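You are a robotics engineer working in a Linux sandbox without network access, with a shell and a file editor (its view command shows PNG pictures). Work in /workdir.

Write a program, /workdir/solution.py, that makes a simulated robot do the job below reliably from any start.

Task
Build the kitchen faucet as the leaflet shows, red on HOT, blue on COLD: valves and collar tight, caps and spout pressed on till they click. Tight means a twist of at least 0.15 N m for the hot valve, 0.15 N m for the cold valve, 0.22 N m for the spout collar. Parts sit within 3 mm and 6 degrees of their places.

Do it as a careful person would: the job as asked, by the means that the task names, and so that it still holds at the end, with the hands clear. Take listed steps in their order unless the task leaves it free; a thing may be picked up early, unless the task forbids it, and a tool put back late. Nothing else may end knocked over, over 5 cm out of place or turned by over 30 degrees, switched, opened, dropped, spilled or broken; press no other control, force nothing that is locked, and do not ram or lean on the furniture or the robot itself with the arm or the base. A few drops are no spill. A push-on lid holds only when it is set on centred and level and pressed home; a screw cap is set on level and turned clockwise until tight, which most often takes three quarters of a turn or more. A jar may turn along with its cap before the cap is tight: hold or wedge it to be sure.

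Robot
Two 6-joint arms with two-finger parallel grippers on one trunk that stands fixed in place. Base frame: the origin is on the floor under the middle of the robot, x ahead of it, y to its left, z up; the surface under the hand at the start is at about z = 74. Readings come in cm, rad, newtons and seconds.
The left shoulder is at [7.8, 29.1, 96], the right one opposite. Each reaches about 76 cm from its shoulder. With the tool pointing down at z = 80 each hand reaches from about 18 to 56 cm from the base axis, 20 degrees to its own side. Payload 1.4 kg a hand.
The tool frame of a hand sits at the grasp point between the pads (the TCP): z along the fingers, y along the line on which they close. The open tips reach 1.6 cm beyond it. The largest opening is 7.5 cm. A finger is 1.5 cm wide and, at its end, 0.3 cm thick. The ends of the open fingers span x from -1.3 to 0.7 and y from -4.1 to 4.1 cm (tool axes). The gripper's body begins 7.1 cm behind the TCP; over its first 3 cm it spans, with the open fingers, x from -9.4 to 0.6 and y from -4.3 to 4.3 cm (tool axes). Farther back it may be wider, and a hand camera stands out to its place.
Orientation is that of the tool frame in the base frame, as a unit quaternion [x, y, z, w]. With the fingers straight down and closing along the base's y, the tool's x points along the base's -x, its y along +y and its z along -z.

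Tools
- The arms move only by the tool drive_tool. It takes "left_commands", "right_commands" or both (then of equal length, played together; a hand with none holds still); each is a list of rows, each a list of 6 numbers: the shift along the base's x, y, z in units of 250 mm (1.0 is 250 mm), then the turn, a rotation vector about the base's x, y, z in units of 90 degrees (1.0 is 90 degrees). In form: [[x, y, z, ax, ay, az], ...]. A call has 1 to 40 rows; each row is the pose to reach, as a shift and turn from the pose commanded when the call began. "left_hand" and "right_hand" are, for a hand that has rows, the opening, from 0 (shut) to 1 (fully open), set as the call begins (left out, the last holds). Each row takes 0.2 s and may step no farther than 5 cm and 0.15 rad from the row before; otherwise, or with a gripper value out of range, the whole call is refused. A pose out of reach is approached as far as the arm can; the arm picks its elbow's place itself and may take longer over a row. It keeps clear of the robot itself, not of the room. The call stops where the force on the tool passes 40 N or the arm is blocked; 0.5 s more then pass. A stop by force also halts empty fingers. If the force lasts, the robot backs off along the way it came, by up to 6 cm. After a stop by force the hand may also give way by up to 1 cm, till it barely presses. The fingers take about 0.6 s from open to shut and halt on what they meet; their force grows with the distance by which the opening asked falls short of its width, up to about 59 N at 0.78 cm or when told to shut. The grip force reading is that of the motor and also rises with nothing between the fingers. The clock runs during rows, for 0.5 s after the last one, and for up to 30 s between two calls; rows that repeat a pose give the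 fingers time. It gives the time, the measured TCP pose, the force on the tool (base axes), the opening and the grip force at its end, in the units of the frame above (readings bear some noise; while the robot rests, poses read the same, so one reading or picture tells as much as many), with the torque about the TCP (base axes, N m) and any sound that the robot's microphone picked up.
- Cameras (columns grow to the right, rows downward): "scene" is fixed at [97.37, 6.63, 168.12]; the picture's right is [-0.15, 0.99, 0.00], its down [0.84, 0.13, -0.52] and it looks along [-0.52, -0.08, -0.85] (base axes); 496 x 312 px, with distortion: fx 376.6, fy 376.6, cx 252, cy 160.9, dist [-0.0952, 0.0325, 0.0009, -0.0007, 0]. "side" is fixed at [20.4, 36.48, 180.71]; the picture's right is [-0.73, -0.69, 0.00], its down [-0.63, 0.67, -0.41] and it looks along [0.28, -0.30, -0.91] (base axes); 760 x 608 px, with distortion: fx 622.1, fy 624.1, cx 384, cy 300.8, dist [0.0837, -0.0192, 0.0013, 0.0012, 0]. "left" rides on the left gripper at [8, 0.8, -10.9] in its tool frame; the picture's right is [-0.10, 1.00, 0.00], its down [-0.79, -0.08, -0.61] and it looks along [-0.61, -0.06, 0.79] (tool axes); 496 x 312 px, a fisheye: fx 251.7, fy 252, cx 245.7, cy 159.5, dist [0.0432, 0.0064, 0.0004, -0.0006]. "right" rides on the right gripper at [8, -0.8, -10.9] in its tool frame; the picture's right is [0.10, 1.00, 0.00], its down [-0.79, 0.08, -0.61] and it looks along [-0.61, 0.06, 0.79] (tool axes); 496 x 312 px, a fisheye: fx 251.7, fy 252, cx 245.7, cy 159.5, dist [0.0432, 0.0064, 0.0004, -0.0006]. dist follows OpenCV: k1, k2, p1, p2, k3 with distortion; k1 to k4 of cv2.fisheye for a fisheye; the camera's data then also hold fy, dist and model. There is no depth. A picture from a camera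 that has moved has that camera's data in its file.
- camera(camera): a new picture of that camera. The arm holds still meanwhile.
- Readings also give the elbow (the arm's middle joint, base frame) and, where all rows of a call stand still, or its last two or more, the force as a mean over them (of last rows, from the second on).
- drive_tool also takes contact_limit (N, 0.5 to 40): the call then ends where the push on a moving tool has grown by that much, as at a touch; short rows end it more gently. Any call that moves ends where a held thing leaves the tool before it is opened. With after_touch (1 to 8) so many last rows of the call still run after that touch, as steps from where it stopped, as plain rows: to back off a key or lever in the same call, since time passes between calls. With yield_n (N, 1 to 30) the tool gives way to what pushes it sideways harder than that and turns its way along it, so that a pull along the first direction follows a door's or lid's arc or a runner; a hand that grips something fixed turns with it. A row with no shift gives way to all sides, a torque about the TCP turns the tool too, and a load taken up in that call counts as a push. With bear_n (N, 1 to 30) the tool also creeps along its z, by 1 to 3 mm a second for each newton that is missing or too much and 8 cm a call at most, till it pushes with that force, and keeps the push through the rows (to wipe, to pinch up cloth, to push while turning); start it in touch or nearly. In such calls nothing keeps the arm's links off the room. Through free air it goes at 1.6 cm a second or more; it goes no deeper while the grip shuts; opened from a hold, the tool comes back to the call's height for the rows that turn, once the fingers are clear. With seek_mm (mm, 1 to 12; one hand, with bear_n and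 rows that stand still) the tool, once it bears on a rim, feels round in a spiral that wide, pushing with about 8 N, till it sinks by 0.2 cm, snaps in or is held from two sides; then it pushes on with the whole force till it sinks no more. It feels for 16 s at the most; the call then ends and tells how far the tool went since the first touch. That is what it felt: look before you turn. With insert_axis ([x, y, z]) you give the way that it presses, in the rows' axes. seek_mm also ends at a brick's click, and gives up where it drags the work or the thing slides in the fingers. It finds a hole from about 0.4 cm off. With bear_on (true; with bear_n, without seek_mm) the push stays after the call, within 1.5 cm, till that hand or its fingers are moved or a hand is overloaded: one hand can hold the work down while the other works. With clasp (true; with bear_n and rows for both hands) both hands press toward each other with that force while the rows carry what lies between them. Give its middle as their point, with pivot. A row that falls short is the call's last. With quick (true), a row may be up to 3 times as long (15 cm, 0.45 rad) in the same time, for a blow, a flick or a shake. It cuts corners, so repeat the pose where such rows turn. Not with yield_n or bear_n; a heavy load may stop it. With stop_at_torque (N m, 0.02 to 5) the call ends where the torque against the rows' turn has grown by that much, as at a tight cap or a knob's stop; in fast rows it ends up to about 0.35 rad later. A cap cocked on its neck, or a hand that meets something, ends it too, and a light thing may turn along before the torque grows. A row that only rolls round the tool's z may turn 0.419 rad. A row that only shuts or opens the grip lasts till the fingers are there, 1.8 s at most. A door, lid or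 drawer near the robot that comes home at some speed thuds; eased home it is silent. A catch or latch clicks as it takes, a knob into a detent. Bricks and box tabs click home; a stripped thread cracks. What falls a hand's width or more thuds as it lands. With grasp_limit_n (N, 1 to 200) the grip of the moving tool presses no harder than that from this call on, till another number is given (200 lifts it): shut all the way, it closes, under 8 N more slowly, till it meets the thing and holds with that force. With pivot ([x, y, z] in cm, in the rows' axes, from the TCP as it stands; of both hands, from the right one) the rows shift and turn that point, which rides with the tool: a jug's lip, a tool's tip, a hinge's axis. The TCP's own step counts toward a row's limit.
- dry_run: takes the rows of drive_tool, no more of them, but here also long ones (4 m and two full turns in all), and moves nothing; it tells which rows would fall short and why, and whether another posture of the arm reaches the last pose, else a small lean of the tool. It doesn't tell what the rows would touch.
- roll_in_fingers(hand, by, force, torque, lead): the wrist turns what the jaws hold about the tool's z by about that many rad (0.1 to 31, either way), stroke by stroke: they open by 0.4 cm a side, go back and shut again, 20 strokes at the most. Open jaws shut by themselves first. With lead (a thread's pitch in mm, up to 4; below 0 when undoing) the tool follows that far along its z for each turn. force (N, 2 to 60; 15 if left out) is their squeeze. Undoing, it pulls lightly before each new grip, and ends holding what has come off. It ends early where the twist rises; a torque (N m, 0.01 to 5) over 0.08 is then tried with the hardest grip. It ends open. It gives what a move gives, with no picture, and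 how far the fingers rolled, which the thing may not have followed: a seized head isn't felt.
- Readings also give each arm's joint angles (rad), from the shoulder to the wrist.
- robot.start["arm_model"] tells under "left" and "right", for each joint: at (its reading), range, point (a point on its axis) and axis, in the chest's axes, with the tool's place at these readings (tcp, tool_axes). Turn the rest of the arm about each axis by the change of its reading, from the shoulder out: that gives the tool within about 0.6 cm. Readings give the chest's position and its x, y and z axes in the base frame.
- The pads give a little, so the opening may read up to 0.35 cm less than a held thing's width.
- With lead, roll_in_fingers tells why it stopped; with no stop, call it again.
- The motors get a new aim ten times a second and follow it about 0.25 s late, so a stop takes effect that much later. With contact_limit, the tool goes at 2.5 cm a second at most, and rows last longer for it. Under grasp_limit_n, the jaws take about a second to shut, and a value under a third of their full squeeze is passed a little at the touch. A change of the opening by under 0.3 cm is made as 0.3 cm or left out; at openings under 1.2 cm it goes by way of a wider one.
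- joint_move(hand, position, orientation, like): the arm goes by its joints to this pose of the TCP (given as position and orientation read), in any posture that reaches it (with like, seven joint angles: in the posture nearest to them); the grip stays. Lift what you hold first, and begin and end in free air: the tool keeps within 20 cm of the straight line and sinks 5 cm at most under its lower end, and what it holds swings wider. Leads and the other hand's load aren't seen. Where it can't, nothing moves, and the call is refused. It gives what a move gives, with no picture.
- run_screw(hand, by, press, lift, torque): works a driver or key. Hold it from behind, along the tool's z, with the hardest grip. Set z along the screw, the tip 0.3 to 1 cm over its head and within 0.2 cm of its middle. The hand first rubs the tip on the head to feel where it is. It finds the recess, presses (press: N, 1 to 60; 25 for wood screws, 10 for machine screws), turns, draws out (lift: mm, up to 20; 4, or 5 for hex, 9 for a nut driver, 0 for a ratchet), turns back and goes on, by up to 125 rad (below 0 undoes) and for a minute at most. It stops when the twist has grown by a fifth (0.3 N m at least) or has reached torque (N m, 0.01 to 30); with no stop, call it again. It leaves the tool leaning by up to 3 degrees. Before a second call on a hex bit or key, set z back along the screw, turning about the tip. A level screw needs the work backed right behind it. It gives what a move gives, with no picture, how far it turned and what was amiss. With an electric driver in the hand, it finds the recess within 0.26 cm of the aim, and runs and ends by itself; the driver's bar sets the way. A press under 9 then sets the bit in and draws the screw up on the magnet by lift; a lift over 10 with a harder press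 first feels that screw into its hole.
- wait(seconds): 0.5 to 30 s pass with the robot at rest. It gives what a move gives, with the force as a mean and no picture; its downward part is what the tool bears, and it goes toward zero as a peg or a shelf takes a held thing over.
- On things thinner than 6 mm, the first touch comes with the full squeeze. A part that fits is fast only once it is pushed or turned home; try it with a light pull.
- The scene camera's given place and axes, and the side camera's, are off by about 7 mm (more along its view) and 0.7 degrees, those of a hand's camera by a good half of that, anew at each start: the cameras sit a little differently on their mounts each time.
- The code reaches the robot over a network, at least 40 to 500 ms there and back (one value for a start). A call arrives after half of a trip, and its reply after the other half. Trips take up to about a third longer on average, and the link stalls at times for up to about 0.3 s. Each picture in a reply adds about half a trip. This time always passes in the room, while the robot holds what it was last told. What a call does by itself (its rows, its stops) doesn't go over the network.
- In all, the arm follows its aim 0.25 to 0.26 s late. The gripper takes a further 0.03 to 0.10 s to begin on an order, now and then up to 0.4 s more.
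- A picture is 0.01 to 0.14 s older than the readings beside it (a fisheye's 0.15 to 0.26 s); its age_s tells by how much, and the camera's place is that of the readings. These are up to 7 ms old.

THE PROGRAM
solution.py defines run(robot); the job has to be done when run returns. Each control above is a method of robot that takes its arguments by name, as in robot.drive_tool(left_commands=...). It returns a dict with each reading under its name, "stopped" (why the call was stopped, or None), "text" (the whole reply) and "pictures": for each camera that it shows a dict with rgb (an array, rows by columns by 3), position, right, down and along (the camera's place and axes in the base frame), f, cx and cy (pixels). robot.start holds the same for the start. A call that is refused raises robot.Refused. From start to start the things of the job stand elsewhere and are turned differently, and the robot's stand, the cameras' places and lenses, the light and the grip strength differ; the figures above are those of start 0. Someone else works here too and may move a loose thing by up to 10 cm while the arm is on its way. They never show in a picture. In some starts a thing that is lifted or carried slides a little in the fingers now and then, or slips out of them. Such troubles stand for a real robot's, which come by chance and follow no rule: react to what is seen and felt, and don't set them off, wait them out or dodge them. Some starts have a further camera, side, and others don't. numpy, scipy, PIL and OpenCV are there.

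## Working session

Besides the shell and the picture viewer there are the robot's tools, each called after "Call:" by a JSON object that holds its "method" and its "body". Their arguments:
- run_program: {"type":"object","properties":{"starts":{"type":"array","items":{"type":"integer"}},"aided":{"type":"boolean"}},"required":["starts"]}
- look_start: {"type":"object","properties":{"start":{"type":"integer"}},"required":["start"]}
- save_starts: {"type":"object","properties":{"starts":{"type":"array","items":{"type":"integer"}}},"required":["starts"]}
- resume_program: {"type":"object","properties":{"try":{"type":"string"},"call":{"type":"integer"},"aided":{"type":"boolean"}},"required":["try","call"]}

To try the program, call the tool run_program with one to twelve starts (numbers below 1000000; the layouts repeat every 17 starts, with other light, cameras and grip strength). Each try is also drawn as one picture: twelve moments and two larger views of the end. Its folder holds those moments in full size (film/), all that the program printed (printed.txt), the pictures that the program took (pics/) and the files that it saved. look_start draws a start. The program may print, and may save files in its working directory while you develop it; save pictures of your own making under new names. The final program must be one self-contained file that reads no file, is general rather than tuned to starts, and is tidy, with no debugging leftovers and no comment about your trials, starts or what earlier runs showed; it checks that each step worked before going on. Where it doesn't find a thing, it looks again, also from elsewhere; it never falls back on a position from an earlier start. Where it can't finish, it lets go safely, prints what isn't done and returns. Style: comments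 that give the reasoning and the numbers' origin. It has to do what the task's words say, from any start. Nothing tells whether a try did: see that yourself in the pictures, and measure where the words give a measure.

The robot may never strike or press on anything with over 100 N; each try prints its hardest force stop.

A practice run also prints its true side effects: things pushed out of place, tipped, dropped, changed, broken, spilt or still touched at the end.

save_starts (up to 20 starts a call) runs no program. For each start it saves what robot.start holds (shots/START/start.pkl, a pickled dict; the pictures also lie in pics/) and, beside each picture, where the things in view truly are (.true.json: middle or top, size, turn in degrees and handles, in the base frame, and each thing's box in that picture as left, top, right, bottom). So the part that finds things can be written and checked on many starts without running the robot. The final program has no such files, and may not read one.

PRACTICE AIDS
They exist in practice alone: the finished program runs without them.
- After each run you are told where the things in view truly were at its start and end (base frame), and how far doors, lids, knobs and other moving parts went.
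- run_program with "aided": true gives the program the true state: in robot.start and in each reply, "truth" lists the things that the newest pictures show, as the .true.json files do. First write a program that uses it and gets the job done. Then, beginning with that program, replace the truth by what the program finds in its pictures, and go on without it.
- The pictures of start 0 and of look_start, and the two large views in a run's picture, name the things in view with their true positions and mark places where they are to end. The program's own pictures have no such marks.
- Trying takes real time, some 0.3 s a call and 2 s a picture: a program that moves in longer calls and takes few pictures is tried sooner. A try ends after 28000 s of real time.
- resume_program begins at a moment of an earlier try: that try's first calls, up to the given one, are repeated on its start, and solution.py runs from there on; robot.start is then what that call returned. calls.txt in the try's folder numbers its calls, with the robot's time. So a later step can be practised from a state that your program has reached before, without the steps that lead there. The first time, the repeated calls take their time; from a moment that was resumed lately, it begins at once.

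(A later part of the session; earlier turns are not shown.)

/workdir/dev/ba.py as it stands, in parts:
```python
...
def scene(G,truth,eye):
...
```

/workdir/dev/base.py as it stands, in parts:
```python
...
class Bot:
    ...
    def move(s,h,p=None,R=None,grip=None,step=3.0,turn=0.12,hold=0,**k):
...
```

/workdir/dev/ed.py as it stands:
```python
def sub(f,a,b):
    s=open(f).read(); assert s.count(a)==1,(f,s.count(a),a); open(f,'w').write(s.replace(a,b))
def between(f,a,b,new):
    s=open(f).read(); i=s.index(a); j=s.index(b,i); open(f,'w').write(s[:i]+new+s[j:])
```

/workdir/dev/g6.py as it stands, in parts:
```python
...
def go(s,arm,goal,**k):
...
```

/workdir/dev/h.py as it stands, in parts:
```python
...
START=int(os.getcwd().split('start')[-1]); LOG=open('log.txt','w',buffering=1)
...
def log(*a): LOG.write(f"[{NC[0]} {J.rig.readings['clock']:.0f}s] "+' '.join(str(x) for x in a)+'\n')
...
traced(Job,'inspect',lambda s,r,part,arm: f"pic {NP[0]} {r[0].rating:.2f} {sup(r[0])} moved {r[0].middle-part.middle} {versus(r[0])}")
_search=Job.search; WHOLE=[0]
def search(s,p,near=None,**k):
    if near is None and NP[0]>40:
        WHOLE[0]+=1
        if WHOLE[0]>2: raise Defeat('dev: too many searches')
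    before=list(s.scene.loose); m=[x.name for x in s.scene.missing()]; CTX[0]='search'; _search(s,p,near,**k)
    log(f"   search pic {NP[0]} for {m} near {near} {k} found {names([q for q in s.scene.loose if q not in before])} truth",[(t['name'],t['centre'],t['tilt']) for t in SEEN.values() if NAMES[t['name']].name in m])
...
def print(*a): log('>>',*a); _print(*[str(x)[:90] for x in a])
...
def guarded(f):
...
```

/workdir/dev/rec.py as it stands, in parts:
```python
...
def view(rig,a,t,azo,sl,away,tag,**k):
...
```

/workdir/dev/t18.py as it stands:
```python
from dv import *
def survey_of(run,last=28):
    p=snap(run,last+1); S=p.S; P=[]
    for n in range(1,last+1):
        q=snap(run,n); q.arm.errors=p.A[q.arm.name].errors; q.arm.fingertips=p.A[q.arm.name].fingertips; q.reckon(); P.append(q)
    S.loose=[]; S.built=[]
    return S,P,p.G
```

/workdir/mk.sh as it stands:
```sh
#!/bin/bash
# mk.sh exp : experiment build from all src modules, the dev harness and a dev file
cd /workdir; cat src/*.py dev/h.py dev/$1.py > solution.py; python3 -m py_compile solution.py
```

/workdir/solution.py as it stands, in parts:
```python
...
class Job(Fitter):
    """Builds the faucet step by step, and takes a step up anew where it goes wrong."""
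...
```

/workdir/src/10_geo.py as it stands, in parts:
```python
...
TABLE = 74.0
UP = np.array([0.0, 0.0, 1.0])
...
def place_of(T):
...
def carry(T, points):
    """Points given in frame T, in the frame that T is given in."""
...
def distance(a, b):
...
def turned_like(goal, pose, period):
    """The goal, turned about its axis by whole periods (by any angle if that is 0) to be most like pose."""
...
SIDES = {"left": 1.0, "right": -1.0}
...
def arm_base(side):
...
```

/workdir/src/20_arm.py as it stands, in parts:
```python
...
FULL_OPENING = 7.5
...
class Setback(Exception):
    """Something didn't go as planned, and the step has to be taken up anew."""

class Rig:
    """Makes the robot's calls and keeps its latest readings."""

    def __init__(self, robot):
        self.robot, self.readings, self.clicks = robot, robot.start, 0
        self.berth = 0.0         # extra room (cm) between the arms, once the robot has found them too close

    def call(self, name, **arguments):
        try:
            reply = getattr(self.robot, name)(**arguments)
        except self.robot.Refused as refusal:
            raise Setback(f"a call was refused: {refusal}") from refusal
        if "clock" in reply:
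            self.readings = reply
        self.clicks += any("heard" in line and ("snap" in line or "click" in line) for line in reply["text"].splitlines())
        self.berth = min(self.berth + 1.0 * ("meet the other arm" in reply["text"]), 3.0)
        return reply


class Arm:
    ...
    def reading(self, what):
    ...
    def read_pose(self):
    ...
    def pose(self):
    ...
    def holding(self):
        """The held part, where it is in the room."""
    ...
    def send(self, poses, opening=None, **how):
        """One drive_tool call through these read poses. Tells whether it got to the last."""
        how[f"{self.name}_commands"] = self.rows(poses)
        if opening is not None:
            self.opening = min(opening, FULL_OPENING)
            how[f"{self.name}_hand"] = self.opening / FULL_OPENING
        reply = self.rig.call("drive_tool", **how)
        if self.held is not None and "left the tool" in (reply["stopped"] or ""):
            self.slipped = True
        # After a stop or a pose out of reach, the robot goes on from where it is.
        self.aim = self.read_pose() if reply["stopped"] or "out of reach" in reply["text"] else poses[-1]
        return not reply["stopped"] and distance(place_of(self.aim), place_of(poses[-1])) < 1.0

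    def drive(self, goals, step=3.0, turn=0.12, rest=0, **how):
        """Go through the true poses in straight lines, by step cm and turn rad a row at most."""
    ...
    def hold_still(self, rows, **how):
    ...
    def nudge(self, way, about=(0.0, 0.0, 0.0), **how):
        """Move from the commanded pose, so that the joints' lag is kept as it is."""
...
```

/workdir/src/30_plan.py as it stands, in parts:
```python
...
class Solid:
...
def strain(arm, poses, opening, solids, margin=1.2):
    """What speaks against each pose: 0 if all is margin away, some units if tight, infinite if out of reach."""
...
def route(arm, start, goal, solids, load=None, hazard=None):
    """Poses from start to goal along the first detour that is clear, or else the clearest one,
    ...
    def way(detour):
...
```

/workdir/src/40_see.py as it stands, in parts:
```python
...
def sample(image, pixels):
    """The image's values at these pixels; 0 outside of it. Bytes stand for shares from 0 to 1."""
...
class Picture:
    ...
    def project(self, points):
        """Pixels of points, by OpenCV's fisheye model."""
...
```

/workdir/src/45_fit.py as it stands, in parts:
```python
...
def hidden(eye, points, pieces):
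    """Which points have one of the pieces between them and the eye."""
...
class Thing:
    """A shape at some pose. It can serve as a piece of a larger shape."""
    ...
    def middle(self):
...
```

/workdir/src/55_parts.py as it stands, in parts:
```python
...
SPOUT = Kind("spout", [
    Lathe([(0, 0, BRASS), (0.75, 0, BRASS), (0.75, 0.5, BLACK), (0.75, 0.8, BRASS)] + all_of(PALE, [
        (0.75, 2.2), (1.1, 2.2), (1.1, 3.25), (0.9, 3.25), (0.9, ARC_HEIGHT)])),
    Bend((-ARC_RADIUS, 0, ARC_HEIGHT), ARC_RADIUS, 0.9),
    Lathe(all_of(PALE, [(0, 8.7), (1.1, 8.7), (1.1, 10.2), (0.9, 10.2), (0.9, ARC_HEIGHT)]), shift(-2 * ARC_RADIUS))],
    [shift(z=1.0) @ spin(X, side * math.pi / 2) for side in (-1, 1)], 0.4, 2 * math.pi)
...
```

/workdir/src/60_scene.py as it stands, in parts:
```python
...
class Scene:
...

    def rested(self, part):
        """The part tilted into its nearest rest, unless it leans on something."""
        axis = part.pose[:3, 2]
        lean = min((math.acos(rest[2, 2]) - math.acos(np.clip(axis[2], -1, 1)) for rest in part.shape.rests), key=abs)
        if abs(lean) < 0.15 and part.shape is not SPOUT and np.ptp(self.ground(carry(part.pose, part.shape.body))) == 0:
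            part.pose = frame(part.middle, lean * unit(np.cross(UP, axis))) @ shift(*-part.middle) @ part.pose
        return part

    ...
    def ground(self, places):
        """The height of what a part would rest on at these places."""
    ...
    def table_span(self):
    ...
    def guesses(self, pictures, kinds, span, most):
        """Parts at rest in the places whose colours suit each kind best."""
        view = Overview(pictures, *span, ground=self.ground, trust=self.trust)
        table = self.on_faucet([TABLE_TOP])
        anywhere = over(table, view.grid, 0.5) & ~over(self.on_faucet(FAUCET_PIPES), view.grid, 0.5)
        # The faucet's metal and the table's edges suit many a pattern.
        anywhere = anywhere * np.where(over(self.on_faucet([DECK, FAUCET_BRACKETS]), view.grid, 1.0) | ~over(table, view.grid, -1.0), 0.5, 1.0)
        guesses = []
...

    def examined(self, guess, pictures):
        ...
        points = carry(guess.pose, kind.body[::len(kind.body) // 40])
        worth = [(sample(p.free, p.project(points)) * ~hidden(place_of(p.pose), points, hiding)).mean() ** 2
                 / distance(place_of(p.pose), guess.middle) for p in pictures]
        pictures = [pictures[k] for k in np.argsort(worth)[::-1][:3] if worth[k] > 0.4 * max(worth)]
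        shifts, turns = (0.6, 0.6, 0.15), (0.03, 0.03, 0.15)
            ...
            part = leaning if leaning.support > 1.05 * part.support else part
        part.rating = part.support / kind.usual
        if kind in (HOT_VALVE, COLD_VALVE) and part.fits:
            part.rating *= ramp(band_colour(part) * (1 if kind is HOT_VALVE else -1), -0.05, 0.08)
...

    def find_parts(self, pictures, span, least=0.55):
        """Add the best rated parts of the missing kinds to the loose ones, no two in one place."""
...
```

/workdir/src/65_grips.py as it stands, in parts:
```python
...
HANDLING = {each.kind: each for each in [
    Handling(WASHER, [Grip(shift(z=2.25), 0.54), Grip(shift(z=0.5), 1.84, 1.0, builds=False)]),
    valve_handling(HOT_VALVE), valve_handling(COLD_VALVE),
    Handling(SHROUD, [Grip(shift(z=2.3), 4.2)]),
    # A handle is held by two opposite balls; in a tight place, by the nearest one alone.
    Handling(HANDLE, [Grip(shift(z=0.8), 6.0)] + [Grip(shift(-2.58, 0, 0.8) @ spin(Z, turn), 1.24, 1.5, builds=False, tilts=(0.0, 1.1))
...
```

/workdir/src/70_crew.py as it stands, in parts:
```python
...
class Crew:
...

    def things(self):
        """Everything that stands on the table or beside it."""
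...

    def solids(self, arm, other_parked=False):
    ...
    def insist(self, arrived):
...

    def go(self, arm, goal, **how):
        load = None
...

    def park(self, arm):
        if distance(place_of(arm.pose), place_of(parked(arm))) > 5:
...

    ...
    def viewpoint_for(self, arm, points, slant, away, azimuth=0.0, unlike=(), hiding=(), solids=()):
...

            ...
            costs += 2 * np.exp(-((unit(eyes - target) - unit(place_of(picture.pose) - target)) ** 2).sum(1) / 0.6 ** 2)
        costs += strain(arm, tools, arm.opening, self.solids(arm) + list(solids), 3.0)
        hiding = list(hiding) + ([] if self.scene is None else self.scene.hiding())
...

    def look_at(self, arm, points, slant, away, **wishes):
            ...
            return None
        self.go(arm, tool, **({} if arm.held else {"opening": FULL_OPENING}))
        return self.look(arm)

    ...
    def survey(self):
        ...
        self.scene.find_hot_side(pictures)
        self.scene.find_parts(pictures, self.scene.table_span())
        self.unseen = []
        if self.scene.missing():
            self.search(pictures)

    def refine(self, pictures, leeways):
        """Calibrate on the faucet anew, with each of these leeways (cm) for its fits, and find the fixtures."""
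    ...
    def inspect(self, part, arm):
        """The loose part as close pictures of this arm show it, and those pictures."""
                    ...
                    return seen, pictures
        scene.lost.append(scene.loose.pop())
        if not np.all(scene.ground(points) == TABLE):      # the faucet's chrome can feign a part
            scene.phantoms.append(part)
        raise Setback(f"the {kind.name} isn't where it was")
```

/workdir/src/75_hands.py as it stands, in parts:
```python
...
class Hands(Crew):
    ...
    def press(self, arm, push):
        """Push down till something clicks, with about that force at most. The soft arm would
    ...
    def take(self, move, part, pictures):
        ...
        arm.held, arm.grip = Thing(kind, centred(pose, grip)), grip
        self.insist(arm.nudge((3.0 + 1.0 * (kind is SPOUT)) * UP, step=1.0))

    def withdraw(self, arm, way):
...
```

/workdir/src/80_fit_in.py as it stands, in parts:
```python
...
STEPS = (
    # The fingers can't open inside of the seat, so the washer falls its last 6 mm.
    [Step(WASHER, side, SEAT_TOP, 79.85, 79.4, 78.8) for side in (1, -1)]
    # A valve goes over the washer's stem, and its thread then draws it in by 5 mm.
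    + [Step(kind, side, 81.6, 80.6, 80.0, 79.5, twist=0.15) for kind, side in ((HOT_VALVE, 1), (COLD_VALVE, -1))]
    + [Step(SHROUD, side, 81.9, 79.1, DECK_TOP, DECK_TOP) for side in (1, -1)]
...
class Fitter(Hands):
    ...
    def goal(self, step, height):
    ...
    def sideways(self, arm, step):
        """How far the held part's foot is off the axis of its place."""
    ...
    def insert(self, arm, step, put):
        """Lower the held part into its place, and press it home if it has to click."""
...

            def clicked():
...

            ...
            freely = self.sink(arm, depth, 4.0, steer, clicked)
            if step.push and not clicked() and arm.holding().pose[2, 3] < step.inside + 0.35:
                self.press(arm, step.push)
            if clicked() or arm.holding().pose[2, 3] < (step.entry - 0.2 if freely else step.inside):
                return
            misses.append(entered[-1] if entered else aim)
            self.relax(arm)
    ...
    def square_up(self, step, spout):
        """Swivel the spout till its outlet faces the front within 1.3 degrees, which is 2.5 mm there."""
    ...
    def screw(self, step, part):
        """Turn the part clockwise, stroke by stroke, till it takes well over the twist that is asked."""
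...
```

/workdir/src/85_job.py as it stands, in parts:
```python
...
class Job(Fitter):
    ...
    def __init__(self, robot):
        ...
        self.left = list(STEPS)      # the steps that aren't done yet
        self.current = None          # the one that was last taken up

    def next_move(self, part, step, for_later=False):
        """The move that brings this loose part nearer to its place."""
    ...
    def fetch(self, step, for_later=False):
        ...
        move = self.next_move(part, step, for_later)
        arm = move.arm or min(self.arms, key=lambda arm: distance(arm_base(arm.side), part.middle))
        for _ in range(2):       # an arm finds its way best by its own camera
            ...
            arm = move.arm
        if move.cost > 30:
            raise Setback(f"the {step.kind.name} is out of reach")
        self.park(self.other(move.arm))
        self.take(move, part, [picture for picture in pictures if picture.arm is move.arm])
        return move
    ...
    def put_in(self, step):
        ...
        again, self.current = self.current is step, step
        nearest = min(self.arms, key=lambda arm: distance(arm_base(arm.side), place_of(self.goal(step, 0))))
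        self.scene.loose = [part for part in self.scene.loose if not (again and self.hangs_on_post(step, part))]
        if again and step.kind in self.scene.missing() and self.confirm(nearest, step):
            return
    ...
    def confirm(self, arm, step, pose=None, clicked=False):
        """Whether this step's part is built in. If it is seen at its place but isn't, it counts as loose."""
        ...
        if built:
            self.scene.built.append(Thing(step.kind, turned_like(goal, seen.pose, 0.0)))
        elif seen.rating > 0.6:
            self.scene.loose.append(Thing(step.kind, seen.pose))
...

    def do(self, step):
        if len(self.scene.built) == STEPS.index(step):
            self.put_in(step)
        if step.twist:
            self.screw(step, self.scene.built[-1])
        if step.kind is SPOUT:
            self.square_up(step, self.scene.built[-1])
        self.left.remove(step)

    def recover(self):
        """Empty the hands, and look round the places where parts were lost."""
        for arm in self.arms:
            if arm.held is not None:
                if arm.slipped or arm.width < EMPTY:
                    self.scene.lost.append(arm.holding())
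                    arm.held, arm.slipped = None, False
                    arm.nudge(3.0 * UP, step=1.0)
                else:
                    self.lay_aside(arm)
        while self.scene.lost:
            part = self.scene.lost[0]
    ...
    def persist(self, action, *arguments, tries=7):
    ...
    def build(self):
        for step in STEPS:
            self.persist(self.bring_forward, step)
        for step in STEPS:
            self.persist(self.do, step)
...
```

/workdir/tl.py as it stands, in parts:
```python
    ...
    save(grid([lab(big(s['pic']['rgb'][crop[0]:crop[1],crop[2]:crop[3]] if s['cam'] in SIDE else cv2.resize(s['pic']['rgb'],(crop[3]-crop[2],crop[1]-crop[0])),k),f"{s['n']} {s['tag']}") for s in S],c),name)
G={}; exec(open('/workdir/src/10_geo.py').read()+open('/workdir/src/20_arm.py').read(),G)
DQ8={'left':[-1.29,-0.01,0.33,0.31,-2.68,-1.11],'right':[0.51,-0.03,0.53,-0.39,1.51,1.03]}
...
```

```bash
cd /workdir; python3 - <<'E'
exec(open('dev/ed.py').read())
f='src/20_arm.py'
sub(f,'''        self.robot, self.readings, self.clicks = robot, robot.start, 0
''','''        self.robot, self.readings = robot, robot.start
        self.clicks = 0          # how often a part has been heard to click home
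        self.pops = []           # where the moving hand was when one was heard to come loose
''')
sub(f,'''        self.clicks += any("heard" in line and ("snap" in line or "click" in line) for line in reply["text"].splitlines())
''','''        self.clicks += heard(reply, "snap") or heard(reply, "click")
''')
sub(f,'''class Rig:
''','''def heard(reply, sound):
    return any("heard" in line and sound in line for line in reply["text"].splitlines())


class Rig:
''')
sub(f,'''            self.slipped = True
''','''            self.slipped = True
        if heard(reply, "pop"):
            self.rig.pops.append(place_of(self.pose))
''')
f='src/70_crew.py'
between(f,'    def go(self','    def park(','''    def go(self, arm, goal, opening=None):
        """Move to the goal by a clear way. If the fingers are to change, they travel with the narrower opening."""
        if opening is not None and opening < arm.opening:
            arm.hold_still(1, opening=opening)
        load = None
        if arm.held is not None:
            points = carry(arm.held.pose, HANDLING[arm.held.shape].points[::3])
            load = np.c_[points, np.full(len(points), 0.3)]
        poses, lack = route(arm, arm.pose, goal, self.solids(arm), load, load is not None and self.scene.hazard)
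        if lack > 2.0 + self.daring:
            raise Setback("no clear way was found")
        if not arm.drive(poses, step=3.6 if load is None and lack < 1.0 else 1.8, turn=0.14, rest=1):
            reason = self.rig.readings["stopped"]
            arm.nudge(2.0 * UP, step=1.0)      # off whatever it has met
            raise Setback(reason or "a pose was out of reach")
        # In free air the hand rests near its aim, unless the robot has changed that after a stop.
        if distance(place_of(arm.aim), place_of(arm.read_pose())) > 0.55 and np.linalg.norm(arm.reading("force")) < 8:
            arm.aim = arm.read_pose()
            self.insist(arm.drive(goal))
        if opening is not None and opening > arm.opening + 0.1:
            arm.hold_still(1, opening=opening)

''')
sub(f,'''costs += strain(arm, tools, arm.opening, self.solids(arm) + list(solids), 3.0)''','''costs += strain(arm, tools, arm.opening if arm.held else FULL_OPENING, self.solids(arm) + list(solids), 3.0)''')
sub(f,'''self.go(arm, tool, **({} if arm.held else {"opening": FULL_OPENING}))''','''self.go(arm, tool, None if arm.held else FULL_OPENING)''')
sub(f,'''        self.scene.find_parts(pictures, self.scene.table_span())
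        self.unseen = []
''','''        self.scene.find_parts(pictures, self.scene.table_span())
        for part in [part for part in self.scene.loose if part.rating < 0.75]:      # the true one may be in the way elsewhere
            with contextlib.suppress(Setback):
                self.inspect(part, self.nearest_arm(part.middle))
        self.unseen = []
''')
sub(f,'''    def things(self):''','''    def nearest_arm(self, place):
        return min(self.arms, key=lambda arm: distance(arm_base(arm.side), place))

    def things(self):''')
f='src/85_job.py'
sub(f,'move.arm or min(self.arms, key=lambda arm: distance(arm_base(arm.side), part.middle))','move.arm or self.nearest_arm(part.middle)')
sub(f,'''        nearest = min(self.arms, key=lambda arm: distance(arm_base(arm.side), place_of(self.goal(step, 0))))
''','')
sub(f,'self.confirm(nearest, step)','self.confirm(self.nearest_arm(place_of(self.goal(step, 0))), step)')
sub(f,'''        self.current = None          # the one that was last taken up
''','''        self.current = None          # the one that was last taken up
        self.parts = {}              # for each step, the part that is built in
''')
sub(f,'''            self.scene.built.append(Thing(step.kind, turned_like(goal, seen.pose, 0.0)))
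''','''            self.parts[step] = Thing(step.kind, turned_like(goal, seen.pose, 0.0))
            self.scene.built.append(self.parts[step])
''')
between(f,'    def do(self','    def recover(','''    def do(self, step):
        if step not in self.parts:
            self.put_in(step)
        if step.twist:
            self.screw(step, self.parts[step])
        if step.kind is SPOUT:
            self.square_up(step, self.parts[step])
        self.left.remove(step)

    def heed_pops(self):
        """A pop tells that a pressed part has been knocked loose, so the one nearest to the hand is put on anew."""
        while self.rig.pops:
            place, pressed = self.rig.pops.pop(), [step for step in self.parts if step.push]
            if pressed:
                step = min(pressed, key=lambda step: distance(place[:2], self.parts[step].middle[:2]))
                self.scene.built.remove(self.parts[step])
                self.scene.loose.append(self.parts.pop(step))
                self.left.insert(0, step)

''')
sub(f,'''        for step in STEPS:
            self.persist(self.do, step)
''','''        while self.left:
            self.persist(self.do, self.left[0])
            self.heed_pops()
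''')
sub(f,'''        if move.cost > 30:
''','''        if move.cost > 30:
            if part.rating < 0.8:
                self.scene.doubt(part)
''')
f='src/70_crew.py'
sub(f,'''        scene.lost.append(scene.loose.pop())
        if not np.all(scene.ground(points) == TABLE):      # the faucet's chrome can feign a part
            scene.phantoms.append(part)
''','''        scene.doubt(part)
''')
f='src/60_scene.py'
sub(f,'''    def rested(self, part):''','''    def doubt(self, part):
        """Give up a loose part that a closer look doesn't bear out; it has been moved, or was never there."""
        self.loose.remove(part)
        self.lost.append(part)
        if part.rating < 0.8 or np.any(self.ground(carry(part.pose, part.shape.body)) > TABLE):      # chrome can feign a part
            self.phantoms.append(part)

    def rested(self, part):''')
sub(f,'''        worth = [(sample(p.free, p.project(points)) * ~hidden(place_of(p.pose), points, hiding)).mean() ** 2
                 / distance(place_of(p.pose), guess.middle) for p in pictures]
''','''        shares = [(sample(p.free, p.project(points)) * ~hidden(place_of(p.pose), points, hiding)).mean() for p in pictures]
        worth = np.square(shares) / [distance(place_of(p.pose), guess.middle) for p in pictures]
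''')
sub(f,'''        part.rating = part.support / kind.usual
        if kind in''','''        part.rating = part.support / kind.usual * min(2.5 * max(shares), 1.0)      # a few edges are easily matched
        if kind in''')
sub(f,'''        # The faucet's metal and''','''        anywhere &= np.min([np.linalg.norm(view.grid - arm_base(side)[:2], axis=-1) for side in SIDES.values()], axis=0) < 72
        # The faucet's metal and''')
f='src/75_hands.py'
sub(f,'''        self.insist(arm.nudge((3.0 + 1.0 * (kind is SPOUT)) * UP, step=1.0))
''','''        pops = len(self.rig.pops)
        self.insist(arm.nudge((3.0 + 1.0 * (kind is SPOUT)) * UP, step=1.0))
        del self.rig.pops[pops:]      # it may have come off a place where it was half clipped on
''')
f='src/80_fit_in.py'
sub(f,'''arm.holding().pose[2, 3] < step.inside + 0.35:
                self.press(arm, step.push)
            if clicked() or arm.holding().pose[2, 3] < (step.entry - 0.2 if freely else step.inside):
                return
''','''arm.holding().pose[2, 3] < step.inside + 0.1 + 0.04 * len(misses):
                self.press(arm, step.push)
            beside = step.push and np.linalg.norm(self.sideways(arm, step)) > 0.25      # the push has made it slide off
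            if clicked() or arm.holding().pose[2, 3] < (step.entry - 0.2 if freely else step.inside) and not beside:
                return
''')
E
grep -n "def arm_base" -A4 src/10_geo.py; grep -n "def distance" -A3 src/10_geo.py; cat dev/g4.py dev/g6.py; sed -n '/def inspect/,$p' src/70_crew.py
```

```text
129:def arm_base(side):
130-    return np.array([6.0, 30.0 * side, 96.0])
131-
132-
133-def upper_link(side, q):
99:def distance(a, b):
100-    return float(np.linalg.norm(np.asarray(a, float) - b))
101-
102-

# only the middle: seal, collar, spout
STEPS[:]=STEPS[10:]
FRESH[0]=True
run=guarded(run)

# seal, collar, spout; on odd starts the spout is let go on its way, to practise the recovery
STEPS[:]=STEPS[10:]
FRESH[0]=True
DROPPED=[START%2==0]; _go=Job.go
def go(s,arm,goal,**k):
    if arm.held is not None and arm.held.shape is SPOUT and not DROPPED[0]:
        DROPPED[0]=True
        pts=carry(arm.held.pose,HANDLING[SPOUT].points[::3]); poses,lack=route(arm,arm.pose,goal,s.solids(arm),np.c_[pts,np.full(len(pts),.3)],s.scene.hazard)
        arm.drive(poses[:max(1,int(len(poses)*(0.1+0.1*(START%6))))],step=1.8,turn=.14); arm.hold_still(4,opening=7.5); arm.slipped=True
        log('dev drop at',arm.holding().middle); raise Setback('dev drop')
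    return _go(s,arm,goal,**k)
Job.go=go
run=guarded(run)
    def inspect(self, part, arm):
        """The loose part as close pictures of this arm show it, and those pictures."""
        kind, pictures, scene = part.shape, [], self.scene
        points = carry(part.pose, HANDLING[kind].points[::len(HANDLING[kind].points) // 8])
        scene.loose.remove(part)
        others = list(scene.loose)
        scene.loose.append(part)
        for azimuth in (-0.5, 0.5, 0.0):
            wishes = {"azimuth": azimuth * arm.side, "unlike": pictures}
            pictures += self.try_looks(arm, [(points, 1.0 if kind is SPOUT else 0.45, 17 + 1.3 * kind.size, wishes)])
            if len(pictures) > 1:
                span = part.middle[:2] - kind.size - 4, part.middle[:2] + kind.size + 4
                found = [scene.examined(guess, pictures) for guess in [Thing(kind, part.pose)] + scene.guesses(pictures, [kind], span, 2)]
                seen = max(found, key=lambda seen: seen.rating * (not any(overlap(seen, other) for other in others + scene.built)))
                if seen.rating > 0.65:
                    scene.loose[-1] = seen
                    return seen, pictures
        scene.doubt(part)
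        raise Setback(f"the {kind.name} isn't where it was")
```

```bash
cd /workdir; python3 - <<'E'
exec(open('dev/ed.py').read())
sub('src/60_scene.py','''        if part.rating < 0.8 or np.any(self.ground(carry(part.pose, part.shape.body)) > TABLE):      # chrome can feign a part
''','''        # A poor find, or one on the faucet's chrome, mustn't be taken for the part again and again.
        if 0 < part.rating < 0.8 or np.any(self.ground(carry(part.pose, part.shape.body)) > TABLE):
''')
sub('dev/h.py',"WHOLE[0]>2","WHOLE[0]>MAXWHOLE[0]")
sub('dev/h.py',"_search=Job.search; WHOLE=[0]","_search=Job.search; WHOLE=[0]; MAXWHOLE=[2]")
E
cat > dev/g7.py <<'E'

# the whole job; about half of the parts are let go on their way, to practise the recovery
FRESH[0]=True; MAXWHOLE[0]=6
RNG=np.random.default_rng(START); DROP={s:RNG.random()<0.55 and s.kind is not SPOUT for s in STEPS}; _go=Job.go
def go(s,arm,goal,*a,**k):
    if arm.held is not None and s.current is not None and arm.held.shape is s.current.kind and DROP[s.current] and CTX[0]!='lay_aside':
        DROP[s.current]=False
        pts=carry(arm.held.pose,HANDLING[arm.held.shape].points[::3]); poses,lack=route(arm,arm.pose,goal,s.solids(arm),np.c_[pts,np.full(len(pts),.3)],s.scene.hazard)
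        n=max(1,min(len(poses)-1,int(len(poses)*RNG.uniform(0.1,0.95))))
        arm.drive(poses[:n],step=1.8,turn=.14); arm.hold_still(3,opening=min(arm.width+2.5,7.5)); arm.slipped=True
        log('dev drop at',arm.holding().middle); raise Setback('dev drop '+s.current.name)
    return _go(s,arm,goal,*a,**k)
Job.go=go
run=guarded(run)
E
./mk.sh g7; python3 -c "import ast;ast.parse(open('solution.py').read())"; python3 - <<'E'
from dv import *
exec(open('dev/t18.py').read())
S,P,G=survey_of('031_start67'); S.find_parts(P,S.table_span()); print([(q.shape.name,round(q.rating,2)) for q in S.loose])
E
```

```text
[('seal', np.float64(1.21)), ('hot valve', np.float64(1.2)), ('washer', np.float64(1.16)), ('handle', np.float64(1.05)), ('spout', np.float64(1.05)), ('collar', np.float64(1.05)), ('shroud', np.float64(1.03)), ('washer', np.float64(0.94)), ('hot cap', np.float64(0.93)), ('cold valve', np.float64(0.92)), ('cold cap', np.float64(0.9)), ('handle', np.float64(0.87)), ('shroud', np.float64(0.84))]
```

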